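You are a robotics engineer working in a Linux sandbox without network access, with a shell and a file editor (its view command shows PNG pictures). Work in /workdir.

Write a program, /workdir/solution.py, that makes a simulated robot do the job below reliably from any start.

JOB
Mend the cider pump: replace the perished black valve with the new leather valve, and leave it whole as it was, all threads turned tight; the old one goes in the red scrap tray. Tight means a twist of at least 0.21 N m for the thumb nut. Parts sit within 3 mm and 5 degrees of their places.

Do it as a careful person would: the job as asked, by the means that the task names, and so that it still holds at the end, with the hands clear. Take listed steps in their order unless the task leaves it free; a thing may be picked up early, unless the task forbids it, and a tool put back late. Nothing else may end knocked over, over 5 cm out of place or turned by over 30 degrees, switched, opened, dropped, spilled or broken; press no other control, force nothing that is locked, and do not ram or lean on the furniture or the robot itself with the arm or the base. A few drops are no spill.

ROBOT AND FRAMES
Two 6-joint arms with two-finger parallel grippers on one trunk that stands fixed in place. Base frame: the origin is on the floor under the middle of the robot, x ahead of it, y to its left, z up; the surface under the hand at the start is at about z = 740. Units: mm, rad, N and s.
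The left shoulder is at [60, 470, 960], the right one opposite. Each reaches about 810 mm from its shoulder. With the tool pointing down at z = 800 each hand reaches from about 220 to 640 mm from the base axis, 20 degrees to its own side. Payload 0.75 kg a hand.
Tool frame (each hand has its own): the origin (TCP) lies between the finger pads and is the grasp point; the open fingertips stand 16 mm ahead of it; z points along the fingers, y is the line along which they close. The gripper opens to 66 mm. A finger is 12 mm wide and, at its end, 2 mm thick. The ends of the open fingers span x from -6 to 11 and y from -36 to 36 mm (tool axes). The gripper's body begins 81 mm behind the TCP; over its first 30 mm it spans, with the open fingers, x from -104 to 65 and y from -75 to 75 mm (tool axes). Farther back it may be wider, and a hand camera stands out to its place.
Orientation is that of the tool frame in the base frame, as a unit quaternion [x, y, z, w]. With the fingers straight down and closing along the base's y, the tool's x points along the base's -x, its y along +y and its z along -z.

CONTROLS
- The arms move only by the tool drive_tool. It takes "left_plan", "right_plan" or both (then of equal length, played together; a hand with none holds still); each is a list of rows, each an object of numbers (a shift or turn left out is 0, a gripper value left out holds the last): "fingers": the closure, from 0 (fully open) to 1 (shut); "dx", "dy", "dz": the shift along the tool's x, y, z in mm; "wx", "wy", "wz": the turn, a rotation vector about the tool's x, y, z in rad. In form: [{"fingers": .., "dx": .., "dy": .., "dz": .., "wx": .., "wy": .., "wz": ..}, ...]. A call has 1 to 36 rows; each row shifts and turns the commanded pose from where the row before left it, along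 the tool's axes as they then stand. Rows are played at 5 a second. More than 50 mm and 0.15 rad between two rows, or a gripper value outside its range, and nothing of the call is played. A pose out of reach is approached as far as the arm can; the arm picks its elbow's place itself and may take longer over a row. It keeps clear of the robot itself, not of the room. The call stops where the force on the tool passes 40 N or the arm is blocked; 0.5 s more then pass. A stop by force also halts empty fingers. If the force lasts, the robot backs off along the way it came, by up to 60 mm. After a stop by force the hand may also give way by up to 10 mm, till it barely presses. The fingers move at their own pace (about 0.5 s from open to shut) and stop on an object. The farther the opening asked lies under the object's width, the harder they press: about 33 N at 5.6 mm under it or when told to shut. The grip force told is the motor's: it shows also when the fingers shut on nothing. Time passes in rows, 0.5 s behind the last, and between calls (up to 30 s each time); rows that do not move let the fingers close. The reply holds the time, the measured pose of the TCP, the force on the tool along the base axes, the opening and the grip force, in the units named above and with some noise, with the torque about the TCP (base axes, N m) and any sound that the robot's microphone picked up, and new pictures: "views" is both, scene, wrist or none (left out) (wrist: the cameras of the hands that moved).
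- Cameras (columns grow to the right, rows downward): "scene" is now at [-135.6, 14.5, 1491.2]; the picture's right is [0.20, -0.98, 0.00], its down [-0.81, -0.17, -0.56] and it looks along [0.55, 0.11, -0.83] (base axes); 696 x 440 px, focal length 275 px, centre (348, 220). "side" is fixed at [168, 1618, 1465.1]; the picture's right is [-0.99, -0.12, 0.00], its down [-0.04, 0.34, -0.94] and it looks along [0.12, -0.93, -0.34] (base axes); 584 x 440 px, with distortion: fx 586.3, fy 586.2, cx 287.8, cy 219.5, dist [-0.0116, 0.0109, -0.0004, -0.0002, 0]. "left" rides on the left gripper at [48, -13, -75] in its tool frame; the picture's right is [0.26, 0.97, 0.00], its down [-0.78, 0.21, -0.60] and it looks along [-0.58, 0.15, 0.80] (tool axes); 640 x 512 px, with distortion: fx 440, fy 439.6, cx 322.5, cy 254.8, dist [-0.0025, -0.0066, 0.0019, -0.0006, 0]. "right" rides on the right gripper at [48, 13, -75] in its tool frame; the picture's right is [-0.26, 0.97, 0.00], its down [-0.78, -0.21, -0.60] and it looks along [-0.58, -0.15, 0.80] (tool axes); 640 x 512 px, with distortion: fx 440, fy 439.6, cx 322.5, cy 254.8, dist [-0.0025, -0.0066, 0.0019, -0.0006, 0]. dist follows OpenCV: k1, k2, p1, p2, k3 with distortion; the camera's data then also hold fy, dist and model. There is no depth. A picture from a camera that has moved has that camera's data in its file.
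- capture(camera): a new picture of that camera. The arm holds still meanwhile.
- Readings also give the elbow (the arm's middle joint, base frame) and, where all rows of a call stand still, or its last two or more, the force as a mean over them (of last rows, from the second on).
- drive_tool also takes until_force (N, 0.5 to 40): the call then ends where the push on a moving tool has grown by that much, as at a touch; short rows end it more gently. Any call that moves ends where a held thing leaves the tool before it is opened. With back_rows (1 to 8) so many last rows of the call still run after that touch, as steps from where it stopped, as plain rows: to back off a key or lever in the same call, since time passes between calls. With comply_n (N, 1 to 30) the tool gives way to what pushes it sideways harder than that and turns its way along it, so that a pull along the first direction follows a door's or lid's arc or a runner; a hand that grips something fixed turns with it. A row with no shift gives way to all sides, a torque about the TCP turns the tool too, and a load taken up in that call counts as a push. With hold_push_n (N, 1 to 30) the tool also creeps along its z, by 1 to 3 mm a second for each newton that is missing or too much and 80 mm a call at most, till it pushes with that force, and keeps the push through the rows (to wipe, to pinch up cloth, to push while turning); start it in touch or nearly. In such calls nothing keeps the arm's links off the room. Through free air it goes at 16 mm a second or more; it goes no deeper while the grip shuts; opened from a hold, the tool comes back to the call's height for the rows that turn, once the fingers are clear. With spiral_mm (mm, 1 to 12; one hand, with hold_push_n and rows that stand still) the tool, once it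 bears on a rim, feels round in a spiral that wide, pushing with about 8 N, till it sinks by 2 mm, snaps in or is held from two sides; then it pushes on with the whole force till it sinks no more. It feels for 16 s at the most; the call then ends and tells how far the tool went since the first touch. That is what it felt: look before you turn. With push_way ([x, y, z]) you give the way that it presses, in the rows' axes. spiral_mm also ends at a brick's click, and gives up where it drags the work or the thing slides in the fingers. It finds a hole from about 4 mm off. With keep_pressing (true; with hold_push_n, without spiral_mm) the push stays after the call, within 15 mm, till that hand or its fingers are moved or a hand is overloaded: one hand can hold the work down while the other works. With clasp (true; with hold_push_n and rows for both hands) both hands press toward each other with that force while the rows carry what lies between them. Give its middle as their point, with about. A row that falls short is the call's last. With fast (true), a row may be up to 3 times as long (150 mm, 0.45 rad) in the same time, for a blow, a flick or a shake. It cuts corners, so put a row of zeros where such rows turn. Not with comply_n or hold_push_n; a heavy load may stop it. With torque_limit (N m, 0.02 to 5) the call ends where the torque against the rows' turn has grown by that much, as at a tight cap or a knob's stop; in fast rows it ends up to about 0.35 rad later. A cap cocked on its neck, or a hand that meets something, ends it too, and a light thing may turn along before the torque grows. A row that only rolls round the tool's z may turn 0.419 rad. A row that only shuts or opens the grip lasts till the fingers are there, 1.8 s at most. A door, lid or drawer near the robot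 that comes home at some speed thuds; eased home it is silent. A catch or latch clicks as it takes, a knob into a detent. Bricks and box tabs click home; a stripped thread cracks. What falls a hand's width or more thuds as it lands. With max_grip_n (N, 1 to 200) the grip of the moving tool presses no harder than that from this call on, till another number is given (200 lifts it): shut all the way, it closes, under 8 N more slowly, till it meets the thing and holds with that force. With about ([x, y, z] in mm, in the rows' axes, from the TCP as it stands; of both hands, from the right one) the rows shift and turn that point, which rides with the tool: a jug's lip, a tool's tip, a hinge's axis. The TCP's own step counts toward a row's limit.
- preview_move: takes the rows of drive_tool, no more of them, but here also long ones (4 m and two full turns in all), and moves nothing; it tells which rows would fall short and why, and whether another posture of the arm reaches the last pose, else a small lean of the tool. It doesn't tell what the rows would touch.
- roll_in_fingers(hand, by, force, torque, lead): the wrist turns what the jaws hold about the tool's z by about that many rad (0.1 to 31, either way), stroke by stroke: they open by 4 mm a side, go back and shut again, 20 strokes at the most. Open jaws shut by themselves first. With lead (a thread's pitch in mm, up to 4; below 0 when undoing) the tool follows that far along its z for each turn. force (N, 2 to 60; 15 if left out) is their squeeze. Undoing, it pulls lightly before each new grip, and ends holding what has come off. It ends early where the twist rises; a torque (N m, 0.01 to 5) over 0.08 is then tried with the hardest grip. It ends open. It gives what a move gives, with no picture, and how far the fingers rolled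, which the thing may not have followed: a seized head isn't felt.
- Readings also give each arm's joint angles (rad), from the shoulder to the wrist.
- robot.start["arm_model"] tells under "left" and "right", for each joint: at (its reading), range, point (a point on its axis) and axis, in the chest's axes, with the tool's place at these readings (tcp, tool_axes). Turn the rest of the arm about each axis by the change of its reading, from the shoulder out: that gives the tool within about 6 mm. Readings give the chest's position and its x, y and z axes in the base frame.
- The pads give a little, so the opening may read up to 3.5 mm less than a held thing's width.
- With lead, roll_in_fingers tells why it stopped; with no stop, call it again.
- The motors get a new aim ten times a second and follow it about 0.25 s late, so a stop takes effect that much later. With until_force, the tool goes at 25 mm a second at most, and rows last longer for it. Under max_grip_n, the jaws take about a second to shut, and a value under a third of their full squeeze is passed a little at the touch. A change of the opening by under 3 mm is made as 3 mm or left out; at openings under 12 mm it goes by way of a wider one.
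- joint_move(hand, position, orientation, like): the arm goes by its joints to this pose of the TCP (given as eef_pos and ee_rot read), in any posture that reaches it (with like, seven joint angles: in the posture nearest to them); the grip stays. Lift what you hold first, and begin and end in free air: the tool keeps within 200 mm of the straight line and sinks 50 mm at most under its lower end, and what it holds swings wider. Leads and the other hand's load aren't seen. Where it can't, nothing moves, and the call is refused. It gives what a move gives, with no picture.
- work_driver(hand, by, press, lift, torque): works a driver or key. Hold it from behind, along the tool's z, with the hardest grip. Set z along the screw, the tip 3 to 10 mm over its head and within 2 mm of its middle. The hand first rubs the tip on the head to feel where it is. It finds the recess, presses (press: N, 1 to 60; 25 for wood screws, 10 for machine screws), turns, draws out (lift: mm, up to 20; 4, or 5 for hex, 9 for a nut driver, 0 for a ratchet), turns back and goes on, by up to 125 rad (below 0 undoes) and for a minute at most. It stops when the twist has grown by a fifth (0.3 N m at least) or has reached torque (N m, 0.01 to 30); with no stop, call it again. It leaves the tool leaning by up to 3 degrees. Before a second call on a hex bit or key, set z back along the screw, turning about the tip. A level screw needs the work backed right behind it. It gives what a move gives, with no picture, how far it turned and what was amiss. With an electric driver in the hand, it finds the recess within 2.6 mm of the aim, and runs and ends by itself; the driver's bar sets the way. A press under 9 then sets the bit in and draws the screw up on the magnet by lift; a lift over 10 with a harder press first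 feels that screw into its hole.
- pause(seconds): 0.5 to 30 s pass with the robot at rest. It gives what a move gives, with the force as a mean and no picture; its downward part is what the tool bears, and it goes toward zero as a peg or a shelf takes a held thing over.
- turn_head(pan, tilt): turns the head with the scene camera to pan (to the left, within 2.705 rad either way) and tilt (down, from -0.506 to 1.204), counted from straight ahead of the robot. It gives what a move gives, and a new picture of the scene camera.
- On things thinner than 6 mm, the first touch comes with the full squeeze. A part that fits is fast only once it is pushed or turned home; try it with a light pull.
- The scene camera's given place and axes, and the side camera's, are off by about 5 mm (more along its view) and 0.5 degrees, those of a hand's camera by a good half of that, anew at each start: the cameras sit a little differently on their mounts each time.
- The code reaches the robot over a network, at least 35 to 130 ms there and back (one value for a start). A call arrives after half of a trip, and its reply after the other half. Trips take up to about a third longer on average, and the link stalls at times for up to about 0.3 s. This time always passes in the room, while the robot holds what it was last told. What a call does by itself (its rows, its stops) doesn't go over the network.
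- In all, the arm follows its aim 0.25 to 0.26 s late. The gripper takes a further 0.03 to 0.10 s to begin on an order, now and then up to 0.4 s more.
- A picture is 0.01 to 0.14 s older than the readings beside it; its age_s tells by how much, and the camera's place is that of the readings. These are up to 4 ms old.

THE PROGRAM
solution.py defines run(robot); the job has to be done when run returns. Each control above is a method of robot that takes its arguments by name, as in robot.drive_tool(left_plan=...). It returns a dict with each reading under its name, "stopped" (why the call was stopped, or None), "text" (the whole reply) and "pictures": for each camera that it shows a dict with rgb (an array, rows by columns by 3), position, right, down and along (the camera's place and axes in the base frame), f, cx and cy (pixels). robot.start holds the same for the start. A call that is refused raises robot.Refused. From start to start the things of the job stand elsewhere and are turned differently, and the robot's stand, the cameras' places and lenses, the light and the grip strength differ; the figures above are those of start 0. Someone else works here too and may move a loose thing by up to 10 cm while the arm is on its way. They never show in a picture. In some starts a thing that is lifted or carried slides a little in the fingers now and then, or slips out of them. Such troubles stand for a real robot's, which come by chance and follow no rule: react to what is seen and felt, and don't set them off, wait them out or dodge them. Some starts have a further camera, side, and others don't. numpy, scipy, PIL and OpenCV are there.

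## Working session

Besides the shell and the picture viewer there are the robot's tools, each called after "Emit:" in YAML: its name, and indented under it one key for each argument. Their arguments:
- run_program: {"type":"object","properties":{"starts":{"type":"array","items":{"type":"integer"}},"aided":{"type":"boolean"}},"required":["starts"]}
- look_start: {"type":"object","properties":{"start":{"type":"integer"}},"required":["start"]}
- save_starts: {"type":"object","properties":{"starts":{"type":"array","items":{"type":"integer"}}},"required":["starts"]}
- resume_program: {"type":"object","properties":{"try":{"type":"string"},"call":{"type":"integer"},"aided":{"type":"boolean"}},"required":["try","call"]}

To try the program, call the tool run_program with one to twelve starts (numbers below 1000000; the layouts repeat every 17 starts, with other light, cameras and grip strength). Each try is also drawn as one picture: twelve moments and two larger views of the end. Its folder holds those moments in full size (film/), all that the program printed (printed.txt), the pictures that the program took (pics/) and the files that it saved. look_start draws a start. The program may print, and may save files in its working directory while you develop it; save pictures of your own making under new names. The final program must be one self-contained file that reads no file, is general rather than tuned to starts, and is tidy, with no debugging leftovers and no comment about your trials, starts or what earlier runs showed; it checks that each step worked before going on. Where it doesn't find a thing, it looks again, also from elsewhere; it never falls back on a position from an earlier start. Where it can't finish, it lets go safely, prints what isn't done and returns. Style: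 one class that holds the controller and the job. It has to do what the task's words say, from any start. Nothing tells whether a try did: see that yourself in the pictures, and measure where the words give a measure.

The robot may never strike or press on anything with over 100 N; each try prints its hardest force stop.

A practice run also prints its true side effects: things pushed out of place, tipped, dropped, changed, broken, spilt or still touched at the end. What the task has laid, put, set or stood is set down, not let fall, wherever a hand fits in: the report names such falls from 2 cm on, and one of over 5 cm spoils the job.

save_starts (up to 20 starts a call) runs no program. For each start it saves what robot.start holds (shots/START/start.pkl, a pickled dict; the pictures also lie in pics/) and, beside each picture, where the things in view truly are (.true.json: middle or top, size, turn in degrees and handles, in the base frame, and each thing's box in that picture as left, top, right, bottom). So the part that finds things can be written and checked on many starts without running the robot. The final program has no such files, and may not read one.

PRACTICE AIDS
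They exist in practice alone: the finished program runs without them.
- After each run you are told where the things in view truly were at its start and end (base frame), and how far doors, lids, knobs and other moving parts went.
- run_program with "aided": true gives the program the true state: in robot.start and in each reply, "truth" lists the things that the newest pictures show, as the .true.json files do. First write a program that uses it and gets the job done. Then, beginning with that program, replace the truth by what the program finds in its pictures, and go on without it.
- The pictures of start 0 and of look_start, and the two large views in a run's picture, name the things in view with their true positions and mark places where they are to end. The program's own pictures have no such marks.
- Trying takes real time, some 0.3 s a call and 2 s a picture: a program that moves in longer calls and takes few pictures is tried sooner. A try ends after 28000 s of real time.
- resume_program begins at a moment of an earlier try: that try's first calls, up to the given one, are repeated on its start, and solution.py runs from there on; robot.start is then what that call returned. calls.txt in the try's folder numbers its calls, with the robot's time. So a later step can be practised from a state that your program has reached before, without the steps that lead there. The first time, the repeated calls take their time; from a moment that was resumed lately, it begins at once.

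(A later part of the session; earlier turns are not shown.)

```bash
cd /workdir; ls; wc -l src/*.py
```

```text
V.pkl
__pycache__
dbg.py
dev.py
e1.py
e2.py
e3.py
errs.pkl
errs2.pkl
exp.py
exp_base.py
fing.pkl
lay.py
mk.sh
mock.py
mont.py
pics
rep.py
runs
shots
show.py
solution.py
src
src_c5
src_c7
src_old
start0
t1.py
t10.py
t11.py
t12.py
t13.py
t14.py
t15.py
t16.py
t17.py
t18.py
t19.py
t2.py
t20.py
t21.py
t22.py
t23.py
t24.py
t25.py
t26.py
t27.py
t28.py
t29.py
t3.py
t30.py
t31.py
t32.py
t33.py
t34.py
t35.py
t36.py
t4.py
t5.py
t6.py
t7.py
t8.py
t9.py
trk.py
v
x1.py
x2.py
x3.py
   77 src/a_geom.py
  144 src/b_solid.py
   77 src/c_parts.py
  277 src/d_view.py
  171 src/e_arm.py
   80 src/f_body.py
  213 src/m_core.py
  203 src/n_world.py
  167 src/o_plan.py
  378 src/p_job.py
    4 src/z_run.py
 1791 total
```

```bash
cd /workdir; cat src/p_job.py
```

```text
    # ------------------------------------------------------------ taking and putting

    def approach(self, hand, name, hold):
        """Brings the open jaws round the part, looking at it twice on the way in."""
        self.jaws(hand, PARTS[name].opening)
        for _ in range(4):
            planned = self.pose(name)
            self.travel(hand, backed(planned @ hold, PARTS[name].standoff))
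            self.sight(hand, name)
            if np.linalg.norm(gap(planned, self.pose(name), (0, 0, 0))[:3]) < 14:
                break
            if self.merits(hand, name, [self.pose(name) @ hold])[0].max() < 0.3:
                raise LookupError(None)
        near = backed(self.pose(name) @ hold, 0.6 * PARTS[name].standoff)
        self.move(hand, near)
        self.settle(hand, near, (2, 4, 0.04, 0.04), tries=3)
        self.sight(hand, name)
        self.move(hand, backed(self.pose(name) @ hold, 2), pace=9)
        self.centre(hand, name, hold)

    def centre(self, hand, name, hold):
        self.settle(hand, self.pose(name) @ hold, (1.2, 1.6, 0.03, 0.03), PARTS[name].pad)
        self.relax(hand)

    def clamp(self, hand, name):
        self.jaws(hand, 0)
        if not self.holds(hand, name):
            self.withdraw(hand, name)
            raise LookupError('foot' if self.things[name].parent == 'foot' else name)

    def withdraw(self, hand, name):
        self.jaws(hand, PARTS[name].opening)
        self.move(hand, backed(self.tool(hand), 0.75 * PARTS[name].standoff))

    def lift(self, hand, name):
        """Takes the part in the shut jaws over from what it stood on; the piston brings the head along."""
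        start, stood = self.tool(hand), self.things[name]
        place = inverse(start) @ self.pose(name)
        place[1, 3] -= apply(place, UP * PARTS[name].height)[1]
        self.things[name] = Record(parent=hand, place=place)
        if name == 'plunger':
            self.things['head'] = Record(parent=name, place=HEAD_ON_PISTON)
        height = PARTS[name].lift if stood.parent == 'foot' else 22
        if self.slide(hand, start, self.point(name), height, stride=11) < height - 8:
            self.slide(hand, start, self.point(name), -4)
            self.release(name, stood.parent, stood.place, hand)
            raise LookupError(None)
        self.check_hold(hand, name)

    def take(self, name, grip):
        self.approach(grip.hand, name, grip.hold)
        self.clamp(grip.hand, name)
        self.lift(grip.hand, name)

    def goal(self, name, parent, place):
        """The tool's pose that has the held part at a place on the parent."""
        return self.pose(parent) @ place @ inverse(self.things[name].place)

    def point(self, name):
        """The bottom middle of the held part, in the tool's axes."""
        return self.things[name].place[:3, 3]

    def bring(self, name, parent, place, turns):
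        """Carries the held part to just over its place, at the best of the turns; gives the place so turned."""
        hand = self.holder(name)
        for _ in range(4):
            chosen, merit = self.best_turn(name, parent, place, turns)
            if merit < 0.15:
                raise LookupError(None)
            planned = self.goal(name, parent, chosen)
            self.travel(hand, backed(planned, up=PARTS[name].lift if parent == 'foot' else 32))
            self.check_hold(hand, name)
            if parent == 'foot':
                self.inspect(name)
            if np.linalg.norm(gap(planned, self.goal(name, parent, chosen), self.point(name))[:3]) < 12:
                return chosen
        raise LookupError(parent)

    def release(self, name, parent, place, watcher):
        hand, pose, target = self.holder(name), self.pose(name), self.pose(parent) @ place
        self.note(name, parent, standing(*pose[:2, 3], target[2, 3], heading(pose[:3, 0])))
        if name == 'plunger' and parent == 'foot':
            self.things['head'] = Record(parent=parent, place=SEATS['head'])
        self.relax(hand)
        self.withdraw(hand, name)
        self.sight(watcher, name)

    def put(self, name, parent, place):
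        """Sets the held part down on the table or in the tray."""
        hand, place = self.holder(name), self.bring(name, parent, place, TURNS)
        goal = self.goal(name, parent, place)
        self.move(hand, backed(goal, up=10), pace=7)
        self.settle(hand, backed(goal, up=10), (5, 4, 0.025, 0.06), self.point(name), tries=3)
        if self.slide(hand, goal, self.point(name), -14) > 9:
            raise LookupError(None)
        self.release(name, parent, place, hand)

    def pass_gate(self, name, place, gate):
        """Lowers the held part through a narrow place, lifting it and looking anew where it doesn't go."""
        hand, (above, below, guide) = self.holder(name), gate
        for attempt in range(7):
            aside = (inverse(self.pose('foot')) @ self.pose(guide))[:3, 3] * (1, 1, 0)
            goal = self.goal(name, 'foot', frame(aside + level(2.4 * attempt) * 0.8 * (attempt > 1)) @ place)
            self.slide(hand, goal, self.point(name), above + 2, stride=10)
            self.settle(hand, backed(goal, up=above), (0.8, 2.2, 0.015, 0.015), self.point(name), tries=6)
            height = self.slide(hand, goal, self.point(name), below)
            if max(height, self.rise(name, place)) < (above + below) / 2:
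                return
            self.slide(hand, goal, self.point(name), above + 10, stride=10)
            self.inspect(name)
        self.slide(hand, self.goal(name, 'foot', place), self.point(name), PARTS[name].lift, stride=11)
        raise LookupError(None)

    def insert(self, name, place, turns):
        """Sets the held part in its seat, under the eye of the other hand."""
        hand, place = self.holder(name), self.bring(name, 'foot', place, turns)
        for gate in PARTS[name].gates:
            self.pass_gate(name, place, gate)
        if name == 'plunger':
            self.slide(hand, self.goal(name, 'foot', place), self.point(name), -6, stride=12)
        self.release(name, 'foot', place, PARTNER[hand])

    def persist(self, step, *arguments):
        """Tries a step until it says that it is done, setting right what goes amiss on the way."""
        amiss = []
        for _ in range(8):
            try:
                while amiss:
                    self.recover(amiss[-1])
                    amiss.pop()
                if step(*arguments):
                    return
            except LookupError as trouble:
                amiss = [name for name in amiss if name != trouble.args[0]] + [trouble.args[0]]
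        raise RuntimeError(f'it went wrong too often with the {arguments[0]}')

    def free_hands(self):
        """Sets down what is still held, and draws empty hands straight back from what they may be close to."""
        for hand in sorted(SIDES, key=lambda hand: self.held(hand) is not None):
            name, tool = self.held(hand), self.tool(hand)
            if name and self.holds(hand, name):
                self.set_aside(name)
            elif not self.motors[hand].resting:
                if name:
                    self.note(name, 'table', standing(*self.pose(name)[:2, 3], TABLE))
                self.glide(hand, self.straight(hand, tool, backed(tool, 35)) or [self.joints(hand)], 12)

    def recover(self, name):
        """Frees the hands, and looks for a part that was not where it should be."""
        self.free_hands()
        if name:
            self.seek(name)

    def set_aside(self, name):
        for enough, spot in product((0.85, 0.4), self.parking(name)):
            if self.best_turn(name, 'table', spot, TURNS)[1] > enough:
                return self.put(name, 'table', spot)
        raise RuntimeError(f'there is no room for the {name}')

    def park(self, name):
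        """Takes a part off the pump and stands it on the table."""
        if self.things[name].parent != 'table':
            grip = self.grip_for(name, self.parking(name), self.own_hands(name))
            if grip is None:
                raise RuntimeError(f'I cannot get at the {name}')
            self.take(name, grip)
            self.put(name, 'table', grip.target)
        return True

    def fetch(self, name, target, hands, keep_yaw=False, leans=None):
        """Takes up a part so that it can go to the target, passing it across the table if one hand can't do both."""
        for _ in range(3):
            grip = self.grip_for(name, [target], hands, keep_yaw, leans)
            if grip is not None:
                return self.take(name, grip)
            self.pass_across(name, target, hands, leans)
        raise RuntimeError(f'I cannot get the {name} to its place')

    def pass_across(self, name, target, hands, leans):
        now = self.things[name]
        ends = [self.arms[hand].shoulder for hand in SIDES] if len(hands) > 1 else [self.arms[hands[0]].shoulder]
        for spot in sorted(self.parking(name), key=lambda spot: np.linalg.norm(spot[:3, 3] - ends, axis=1).max())[:30]:
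            self.things[name] = Record(parent='table', place=spot)
            onward = self.grip_for(name, [target], hands, leans=leans)
            self.things[name] = now
            grip = onward and self.grip_for(name, [spot], self.own_hands(name))
            if grip and min(grip.merit, onward.merit) > 0.55:
                self.take(name, grip)
                return self.put(name, 'table', spot)
        raise RuntimeError(f'I find no place to pass the {name} across')

    def scrap(self, name):
        """Lays a part in the tray; tells whether it lies well inside."""
        self.fetch(name, self.pose('tray') @ TRAY_FLOOR, self.own_hands(name))
        self.put(name, 'tray', TRAY_FLOOR)
        self.confirm('tray')
        self.sight('left' if self.pose('tray')[1, 3] >= 0 else 'right', name)
        return np.abs(self.things[name].place[:2, 3]).max() < 30

    def install(self, name, place, within):
        """Brings a part to its place on the foot; tells whether it stands within so many mm of it."""
        keep_yaw = len(PARTS[name].yaws) > 1
        self.fetch(name, self.pose('foot') @ place, self.own_hands(name), keep_yaw)
        self.insert(name, place, [0.0] if keep_yaw else TURNS)
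        return np.linalg.norm(self.things[name].place[:2, 3] - place[:2, 3]) < within

    # ------------------------------------------------------------ the nuts

    def wind(self, name, angle):
        place = self.things[name].place
        place[2, 3] = np.clip(place[2, 3] + angle * THREAD_PITCH / (2 * np.pi), SEATS[name][2, 3], ROD_TOP)

    def turns_to(self, name, height):
        """The angle by which a nut has to be turned to stand at that height on its rod."""
        return (height - self.things[name].place[2, 3]) / THREAD_PITCH * 2 * np.pi

    def recentre(self, hand, name, hold):
        self.jaws(hand, PARTS[name].opening)
        self.sight(hand, name)
        self.move(hand, self.pose(name) @ hold, pace=30)
        self.centre(hand, name, hold)

    def twist(self, name, strokes, angle, **options):
        """Turns the gripped nut anticlockwise by the angle."""
        hand = strokes.hand
        if strokes.arcs:
            stopped = self.swivel(hand, (inverse(self.tool(hand)) @ self.pose(name))[:3, 3], angle, **options)
        else:
            stopped = self.roll(hand, angle, **options)
        if self.width(hand) < PARTS[name].widths[0]:
            self.withdraw(hand, name)
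            raise LookupError('foot')
        self.wind(name, angle)
        return stopped

    def spin(self, name, strokes, way, most):
        """Takes a nut on its rod and yields each time that it is gripped anew for a stroke in that way."""
        hand, angle = strokes.hand, way * strokes.span
        first = turned(strokes.hold, -angle / 2, strokes.arcs)
        self.approach(hand, name, first)
        self.clamp(hand, name)
        for count in range(1, int(most / strokes.span) + 2):
            yield angle
            if strokes.arcs or count % 7 == 0 or self.now['stopped'] or self.width(hand) > PARTS[name].widths[1]:
                self.recentre(hand, name, first)
                self.clamp(hand, name)
            else:
                self.roll(hand, -angle, [{'fingers': 1 - (PARTS[name].opening - 2) / FULL_WIDTH}], [{}, {'fingers': 1.0}])
        self.withdraw(hand, name)

    def comes_away(self, hand):
        """Pulls lightly at the nut in the jaws; tells whether it follows."""
        start = self.tool(hand)
        self.edge(hand, backed(start, up=3), (2, 1, 0.05, 0.05), (0, 0, 0), pull=6.0)
        if self.tool(hand)[2, 3] - start[2, 3] > 5:
            return True
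        self.relax(hand)
        return False

    def unscrew(self, name):
        """Turns a nut off its rod and stands it on the table; an upright hand may turn it on past the rod's end."""
        if self.things[name].parent != 'foot':
            return True
        strokes = self.strokes_for(name)
        hand = strokes.hand
        for angle in self.spin(name, strokes, 1, self.turns_to(name, ROD_TOP) + 14):
            self.twist(name, strokes, angle)
            if self.turns_to(name, ROD_TOP) < (6 if strokes.arcs else 0.1):
                held = inverse(self.tool(hand)) @ self.pose(name)
                if self.comes_away(hand):
                    self.note(name, 'foot', self.tool(hand) @ held)
                    self.lift(hand, name)
                    self.set_aside(name)
                    return True
        self.wind(name, -12)
        return False

    def start_thread(self, name):
        """Sets a nut on the tip of its rod and turns it till the thread has caught."""
        if self.things[name].parent == 'foot':
            return True
        tip = frame((SEATS[name][0, 3], 0, ROD_TOP))
        plans = filter(None, (self.turning(name, [hand], arcs=True) for hand in SIDES))
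        direct = [arcs for arcs in plans if self.grip_for(name, [self.pose('foot') @ tip], [arcs.hand], leans=[arcs.lean])]
        arcs = max(direct, key=lambda plan: plan.score) if direct else self.strokes_for(name, rolls=False)
        hand, first = arcs.hand, turned(arcs.hold, arcs.span / 2, True)
        self.fetch(name, self.pose('foot') @ tip, [hand], leans=[arcs.lean])
        way = heading(first[:3, 1]) - heading(inverse(self.things[name].place)[:3, 1])
        place = self.bring(name, 'foot', tip, [way])
        for _ in range(6):
            goal = self.goal(name, 'foot', place)
            self.move(hand, backed(goal, up=6), pace=8)
            self.settle(hand, backed(goal, up=4), (0.7, 1.8, 0.03, 0.06), self.point(name))
            self.slide(hand, goal, self.point(name), -5)
            self.swivel(hand, self.point(name), -arcs.span, press=3.0)
            if not self.comes_away(hand):
                self.things[name] = Record(parent='foot', place=tip)
                self.withdraw(hand, name)
                return True
            self.move(hand, backed(goal, up=14), pace=20)
            self.inspect(name)
        raise LookupError(None)

    def tighten(self, name):
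        """Turns a nut down to the head, and then on in small steps till the wrist feels it tight."""
        strokes, seat = self.strokes_for(name), SEATS[name][2, 3]
        for angle in self.spin(name, strokes, -1, 25 - self.turns_to(name, seat)):
            near = self.turns_to(name, seat) > -10
            if self.twist(name, strokes, angle, **({'torque_limit': 0.15} if near else {})) and near:
                self.recentre(strokes.hand, name, turned(strokes.hold, strokes.span / 2, strokes.arcs))
                tight = self.wring(name, strokes) >= TIGHT + 0.2 * strokes.lean
                self.jaws(strokes.hand, PARTS[name].opening)
                if tight:
                    self.withdraw(strokes.hand, name)
                    return True
        return False

    def wring(self, name, strokes):
        """Turns the nut on by small steps; gives the greatest twist that it took."""
        hand, most = strokes.hand, 0.0
        self.clamp(hand, name)
        for _ in range(int(strokes.span / 0.1)):
            self.twist(name, strokes, -0.1)
            most = max(most, -self.read(hand)[:3, 2] @ self.now[hand + '_wrist_torque'])
            if most > FIRM + 0.2 * strokes.lean:
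                break
        self.relax(hand)
        return most

    # ------------------------------------------------------------ the job

    def survey(self):
        """Finds the pump, the new valve and the tray."""
        self.calibrate_cameras()
        for name, y in (('foot', 0), ('new valve', 330), ('tray', -330)):
            self.note(name, 'table', standing(np.mean(BENCH[0]), y, 0))
        for name, place in SEATS.items():
            self.things[name] = Record(parent='foot', place=place.copy())
        for name in ('foot', 'tray', 'new valve'):
            self.seek(name)
        self.note('dish', 'table', standing(*self.pose('new valve')[:2, 3], TABLE))
        for hand in SIDES:
            if self.gaze(hand, self.pose('foot')[:3, 3] + UP * 90, 300):
                self.sight(hand, 'foot')
        return True

    def steps(self):
        return ([('find the parts', lambda _: self.survey(), 'search')]
                + [(f'take off the {nut}', self.unscrew, nut) for nut in NUTS]
                + [('lift out the plunger with the head', self.park, 'plunger'),
                   ('lift off the barrel', self.park, 'barrel'),
                   ('take out the valve guard', self.park, 'guard'),
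                   ('lay the old valve in the scrap tray', self.scrap, 'old valve'),
                   ('seat the new valve', self.install, 'new valve', SEATS['old valve'], 2.7),
                   ('put back the valve guard', self.install, 'guard', SEATS['guard'], 2.5),
                   ('put back the barrel', self.install, 'barrel', SEATS['barrel'], 3),
                   ('put back the plunger with the head', self.install, 'plunger', SEATS['plunger'], 5)]
                + [(f'start the {nut} on its rod', self.start_thread, nut) for nut in NUTS[::-1]]
                + [(f'tighten the {nut}', self.tighten, nut) for nut in NUTS])

    def let_go(self):
        """Sets down whatever is still held, and takes the hands clear."""
        for action in (self.free_hands, *(partial(self.rest, hand) for hand in SIDES)):
            try:
                action()
            except (LookupError, RuntimeError, self.robot.Refused) as trouble:
                print(f'A hand could not be cleared: {trouble}')

    def mend(self):
        steps = self.steps()
        try:
            while steps:
                self.persist(*steps[0][1:])
                print('Done:', steps.pop(0)[0])
        except (LookupError, RuntimeError, self.robot.Refused) as trouble:
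            print(f'Stopped, as {trouble}. Not done:', '; '.join(step[0] for step in steps))
        self.let_go()
```

```bash
cd /workdir; cat src/a_geom.py src/b_solid.py src/c_parts.py
```

```text
from functools import partial
from itertools import product
from types import SimpleNamespace as Record

import cv2
import numpy as np
from scipy.optimize import least_squares
from scipy.spatial.transform import Rotation

# ---------------------------------------------------------------- geometry

TABLE = 740.0
BENCH = ((200.0, 620.0), (-560.0, 560.0))  # the x and y of the table that the hands can get at
UP = np.array([0.0, 0.0, 1.0])


def turn(vector):
    return Rotation.from_rotvec(np.array(vector, float)).as_matrix()


def turn_of(matrix):
    return Rotation.from_matrix(matrix[:3, :3]).as_rotvec()


def frame(position=(0, 0, 0), rotation=None):
    pose = np.eye(4)
    pose[:3, 3] = position
    if rotation is not None:
        pose[:3, :3] = rotation
    return pose


def inverse(pose):
    return frame(-pose[:3, :3].T @ pose[:3, 3], pose[:3, :3].T)


def apply(pose, points):
    return np.asarray(points, float) @ pose[:3, :3].T + pose[:3, 3]


def unit(vector):
    vector = np.asarray(vector, float)
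    return vector / (np.linalg.norm(vector, axis=-1, keepdims=True) + 1e-12)


def wrap(angle):
    return (angle + np.pi) % (2 * np.pi) - np.pi


def heading(vector):
    return float(np.arctan2(vector[1], vector[0]))


def level(angle):
    return np.array([np.cos(angle), np.sin(angle), 0.0])


def aligning(a, b):
    """The least rotation that takes direction a to direction b."""
    axis = np.cross(unit(a), unit(b))
    return turn(unit(axis) * np.arctan2(np.linalg.norm(axis), unit(a) @ unit(b)))


def nudged(pose, step, pivot):
    """The pose shifted by step[:3] and turned by step[3:] about the pivot, in the outer axes."""
    rotation = turn(step[3:])
    return frame(pivot + step[:3] + rotation @ (pose[:3, 3] - pivot), rotation @ pose[:3, :3])


def standing(x, y, z, yaw=0.0):
    return frame((x, y, z), turn(UP * yaw))


def backed(tool, back=0.0, up=0.0):
    """The tool's pose drawn back along its fingers and raised."""
    return frame(UP * up - tool[:3, 2] * back) @ tool


# ---------------------------------------------------------------- solids and their outlines

def round_solid(stuff, radius, low, high, x=0.0, y=0.0, top=None, bore=0.0, rims='lh'):
    """An upright cylinder, cone or tube; rims names those of its low and high rims that show."""
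    return Record(stuff=stuff, place=frame((x, y, low)), half=None, radius=radius, bore=bore,
                  top=radius if top is None else top, length=high - low, rims=rims)


def pipe(stuff, radius, start, end, rims=''):
    way = np.subtract(end, start)
    return Record(stuff=stuff, place=frame(start, aligning(UP, way)), half=None, radius=radius,
                  bore=0.0, top=radius, length=np.linalg.norm(way), rims=rims)


def block(stuff, length, width, low, high, x=0.0, y=0.0, rims='lhs'):
    """A box; rims names those of its low, high and side edges that show."""
    return Record(stuff=stuff, place=frame((x, y, (low + high) / 2)),
                  half=np.array([length, width, high - low]) / 2, rims=rims)


def placed(solids, pose):
    return [Record(**{**vars(solid), 'place': pose @ solid.place}) for solid in solids]


def middle_of(solids):
    return np.mean([solid.place[:3, 3] for solid in solids], 0)


def entry(solid, origin, rays):
    """Where each ray origin + t * ray enters the solid (t; inf where it misses)."""
    back = inverse(solid.place)
    o, d = apply(back, origin), rays @ back[:3, :3].T + 1e-9
    if solid.half is not None:
        a, b = (-solid.half - o) / d, (solid.half - o) / d
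        near, far = np.minimum(a, b).max(1), np.maximum(a, b).min(1)
        return np.where((near < far) & (near > 0), near, np.inf)

    def crossing(radius, slope):
        r = radius + slope * o[2]
        qa = d[:, 0] ** 2 + d[:, 1] ** 2 - (slope * d[:, 2]) ** 2
        qb = o[0] * d[:, 0] + o[1] * d[:, 1] - slope * r * d[:, 2]
        square = qb ** 2 - qa * (o[0] ** 2 + o[1] ** 2 - r ** 2)
        root = np.sqrt(np.where(square > 0, square, np.nan))
        return (-qb - root) / qa, (-qb + root) / qa

    slope = (solid.top - solid.radius) / solid.length
    a, b = -o[2] / d[:, 2], (solid.length - o[2]) / d[:, 2]
    near, far = np.minimum(a, b), np.maximum(a, b)
    at = o + near[:, None] * d
    across = np.hypot(at[:, 0], at[:, 1])
    first = np.where((across <= solid.radius + slope * at[:, 2]) & (across >= solid.bore), near, np.inf)
    walls = [crossing(solid.radius, slope)[0]] + ([crossing(solid.bore, 0.0)[1]] if solid.bore else [])
    for wall in walls:
        first = np.where((wall > near) & (wall < far) & (wall < first), wall, first)
    return np.where(first > 0, first, np.inf)


def cast(scene, origin, rays):
    """The nearest hit of each ray among (solids, pose) pairs, and the stuff that it is made of."""
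    depth, stuff = np.full(len(rays), np.inf), np.zeros(len(rays), int)
    for solids, pose in scene:
        back = inverse(pose)
        o, d = apply(back, origin), rays @ back[:3, :3].T
        for solid in solids:
            t = entry(solid, o, d)
            stuff = np.where(t < depth, solid.stuff, stuff)
            depth = np.minimum(t, depth)
    return depth, stuff


def outline(solids, eye, spacing):
    """Points and tangents along the rims, edges and silhouettes of solids as seen from the eye."""
    points, tangents = [], []
    for solid in solids:
        lines, rings = [], []
        if solid.half is not None:
            for axis in range(3):
                for signs in ((1, 1), (1, -1), (-1, 1), (-1, -1)):
                    corner = np.roll((1,) + signs, axis) * solid.half
                    if ('s' if axis == 2 else 'h' if corner[2] > 0 else 'l') in solid.rims:
                        lines.append((corner, corner * np.roll((-1, 1, 1), axis)))
        else:
            o = apply(inverse(solid.place), eye)
            slope = (solid.top - solid.radius) / solid.length
            cosine = (solid.radius + slope * o[2]) / (np.hypot(o[0], o[1]) + 1e-9)
            if abs(cosine) < 1:
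                for side in (-1, 1):
                    out = level(heading(o) + side * np.arccos(cosine))
                    lines.append((out * solid.radius, out * solid.top + UP * solid.length))
            if 'l' in solid.rims:
                rings.append((solid.radius, 0.0))
            if 'h' in solid.rims:
                rings.append((solid.top, solid.length))
            if solid.bore and 'b' in solid.rims:
                rings.append((solid.bore, solid.length))
        local = [np.zeros((0, 6))]
        for a, b in lines:
            count = int(round(np.linalg.norm(b - a) / spacing))
            along = (np.arange(count)[:, None] + 0.5) / max(count, 1)
            local.append(np.hstack([a + along * (b - a), np.tile(unit(b - a), (count, 1))]))
        for radius, z in rings:
            angle = np.linspace(0, 2 * np.pi, max(10, int(2 * np.pi * radius / spacing)), endpoint=False)
            c, s = np.cos(angle), np.sin(angle)
            local.append(np.column_stack([radius * c, radius * s, z + 0 * c, -s, c, 0 * c]))
        local = np.vstack(local)
        points.append(apply(solid.place, local[:, :3]))
        tangents.append(local[:, 3:] @ solid.place[:3, :3].T)
    return np.vstack(points), np.vstack(tangents)


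def distance(solids, pose, points):
    """How far each point lies outside the solids."""
    local, least = apply(inverse(pose), points), np.full(len(points), np.inf)
    for solid in solids:
        at = (local - solid.place[:3, 3]) @ solid.place[:3, :3]
        if solid.half is not None:
            beyond = np.abs(at) - solid.half
        else:
            across = np.hypot(at[:, 0], at[:, 1])
            radius = solid.radius + (solid.top - solid.radius) * np.clip(at[:, 2] / solid.length, 0, 1)
            beyond = np.column_stack([np.maximum(across - radius, (solid.bore or -np.inf) - across),
                                      np.abs(at[:, 2] - solid.length / 2) - solid.length / 2])
        least = np.minimum(least, np.linalg.norm(np.maximum(beyond, 0), axis=1) + np.minimum(beyond.max(1), 0))
    return least


def skin(solids, spacing):
    """Points all over the faces of the solids."""
    found = []
    for solid in solids:
        if solid.half is not None:
            grid = np.stack(np.meshgrid(*[np.linspace(-half, half, int(2 * half / spacing) + 2)
                                          for half in solid.half]), -1).reshape(-1, 3)
            local = grid[(np.abs(grid) >= solid.half).any(1)]
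        else:
            rings = [(solid.radius + (solid.top - solid.radius) * share, solid.length * share)
                     for share in np.linspace(0, 1, int(solid.length / spacing) + 2)]
            rings += [(radius, z) for outer, z in ((solid.radius, 0), (solid.top, solid.length))
                      for radius in np.arange(outer - spacing, solid.bore, -spacing)]
            local = np.array([level(angle) * radius + UP * z for radius, z in rings
                              for angle in np.linspace(0, 2 * np.pi, int(6.3 * radius / spacing) + 3)[1:]])
        found.append(apply(solid.place, local))
    return np.vstack(found)

# ---------------------------------------------------------------- the parts, each about its own bottom middle
# In the foot's axes x runs along the line of the two tie rods and the spout points along -y.

OTHER, WOOD, STEEL, GREEN, COPPER, BRASS, LEATHER, RED, RUBBER = range(9)
ROD_X, ROD_TOP, THREAD_PITCH = 58.0, 163.0, 1.25

FOOT = [block(WOOD, 219, 149.3, 0.4, 26.2), block(GREEN, 138, 28, 26, 38, rims=''),
        round_solid(GREEN, 39.9, 26, 38, rims='l'), round_solid(GREEN, 39.9, 38, 42.8, top=35.5, rims=''),
        round_solid(GREEN, 35.9, 42.8, 51.6, bore=28.9, rims='lhb'), pipe(BRASS, 6.8, (0, 30, 35), (0, 72, 35))]
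HEAD = [round_solid(GREEN, 28.9, 0, 9.8), round_solid(GREEN, 16.9, 9.8, 23, rims='h'),
        pipe(BRASS, 5.5, (0, -15, 16.6), (0, -45.5, 18.2)), pipe(BRASS, 5.5, (0, -45.5, 18.2), (0, -57.2, 9.6)),
        pipe(BRASS, 5.5, (0, -57.2, 9.6), (0, -60.4, -1.5))]
GUARD = [round_solid(STEEL, 21.9, 0, 4.2, bore=17.4, rims='lhb'), round_solid(STEEL, 22, 20, 27)]
TRAY = [block(RED, 120, 120, 0, 4, rims='')]
for sign in (-1, 1):
    FOOT += [pipe(GREEN, 6.2, (-69, sign * 14, 31.9), (69, sign * 14, 31.9)),
             pipe(GREEN, 6.2, (sign * 69, -14, 31.9), (sign * 69, 14, 31.9)),
             round_solid(STEEL, 6.85, 38, 43.8, sign * ROD_X), round_solid(STEEL, 3.85, 43.8, ROD_TOP, sign * ROD_X, rims='')]
    GUARD += [block(STEEL, 4, 10, 4, 20, x=sign * 19.5, rims='s'), block(STEEL, 10, 4, 4, 20, y=sign * 19.5, rims='s')]
    HEAD += [round_solid(GREEN, 11.8, 0, 9.8, sign * ROD_X), block(GREEN, 24, 17.7, 0, 9.6, sign * 38.3)]
    TRAY += [block(RED, 4, 116, 4, 25, x=sign * 63, rims='h'), block(RED, 116, 4, 4, 25, y=sign * 63, rims='h')]
BARREL = [round_solid(COPPER, 27.8, 0, 100, bore=24.3, rims='lhb')]
PLUNGER = [round_solid(OTHER, 19.8, 0, 13, top=23.3, rims='l'), round_solid(OTHER, 23.3, 13, 20.5, rims='h'),
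           round_solid(STEEL, 5.8, 20.5, 113, rims=''), round_solid(WOOD, 11.9, 113, 125, rims='l'),
           round_solid(WOOD, 11.9, 125, 131, top=18, rims=''), round_solid(WOOD, 18, 131, 145, rims=''),
           round_solid(WOOD, 18, 145, 149, top=15.5, rims=''), round_solid(WOOD, 15.5, 149, 151.5, top=5, rims='')]
NUT = [round_solid(BRASS, 9, 0, 6.4, rims='l'), round_solid(BRASS, 14, 6.4, 17.7, bore=4, rims='lhb')]
NEW_VALVE = [round_solid(LEATHER, 27, 0, 4, rims='h'), round_solid(BRASS, 12, 4, 18)]
OLD_VALVE = [round_solid(RUBBER, 27, 0, 4, rims='h'), round_solid(RUBBER, 12, 4, 18, rims='h')]
DISH = [round_solid(OTHER, 76, 0, 12, bore=48)]
ROBOT = [block(OTHER, 600, 1400, 700, 832, x=-110)] + [round_solid(OTHER, 70, 832, 1050, 60, y) for y in (-470, 470)]


def part(solids, quality=0.5, colour=0.4, yaws=(0.0,), weight=0.0, **grip):
    """A part counts as seen from that quality and colour of fit on, and is sought at those yaws.

    It is gripped with the pad point (tool axes) on its axis at height, from jaws opened to opening, which then
    read within widths. The tool has one of the leans, comes in from the standoff, and frees the part by a lift.
    On the way to its seat it passes gates: from one height over the seat to another, in line with a part."""
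    points = skin(solids, 9.0)
    return Record(solids=solids, skin=points, radius=np.hypot(*points.T[:2]).max(), top=points[:, 2].max(),
                  quality=quality, colour=colour, yaws=yaws, weight=weight, **grip)


NUT_GRIP = dict(pad=(0, 0, 8), height=12, opening=38, widths=(22, 30), leans=(0, 0.2, 0.4, 0.55), lift=20,
                standoff=32)
VALVE_GRIP = dict(pad=(2, 0, 12), height=13, opening=40, widths=(18, 27), leans=(0.6, 0.75, 0.9, 0.3, 0), lift=32,
                  standoff=50, gates=[(15, -4, 'foot')])
NUTS, TALL = ('first nut', 'second nut'), ('barrel', 'plunger')
PARTS = {
    'foot': part(FOOT, colour=0.3, yaws=np.arange(-12, 0) * np.pi / 12),
    'tray': part(TRAY, quality=0.45, yaws=np.arange(6) * np.pi / 12),
    'head': part(HEAD, colour=0.0, weight=2.8), 'dish': part(DISH),
    'plunger': part(PLUNGER, colour=0.0, yaws=np.arange(24) * np.pi / 12, weight=3.0, pad=(0, 0, 5), height=138,
                    opening=56, widths=(30, 40), leans=(1.0, 0.75, 1.25), lift=100, standoff=45,
                    gates=[(68, 52, 'foot')]),
    'barrel': part(BARREL, colour=0.2, weight=5.2, pad=(2, 0, 5), height=85, opening=66, widths=(50, 58),
                   leans=(0.9, 0.65, 1.15), lift=42, standoff=55, gates=[(32, 14, 'guard'), (11, -4, 'foot')]),
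    'guard': part(GUARD, quality=0.6, yaws=np.arange(4) * np.pi / 8, pad=(2, 0, 6), height=23.5, opening=58,
                  widths=(39, 48), leans=(0.6, 0.75, 0.9), lift=30, standoff=50, gates=[(18, -4, 'foot')]),
    'old valve': part(OLD_VALVE, quality=0.3, **VALVE_GRIP),
    'new valve': part(NEW_VALVE, quality=0.6, colour=0.3, **VALVE_GRIP),
    **{name: part(NUT, quality=0.55, colour=0.2, **NUT_GRIP) for name in NUTS}}

# Where each part belongs, in the foot's axes.
SEATS = {'old valve': frame((0, 0, 42)), 'guard': frame((0, 0, 46)), 'barrel': frame((0, 0, 46)),
         'plunger': frame((0, 0, 73)), 'head': frame((0, 0, 146)),
         NUTS[0]: frame((-ROD_X, 0, 156)), NUTS[1]: frame((ROD_X, 0, 156))}
HEAD_ON_PISTON = frame((0, 0, 26))
TRAY_FLOOR = frame((0, 0, 4))


def grasp(name, way, lean):
    """The tool's pose, in the part's axes, that grips it from that heading and with that lean."""
    axes = aimed(way, lean)
    return frame(UP * PARTS[name].height - axes @ PARTS[name].pad, axes)
```

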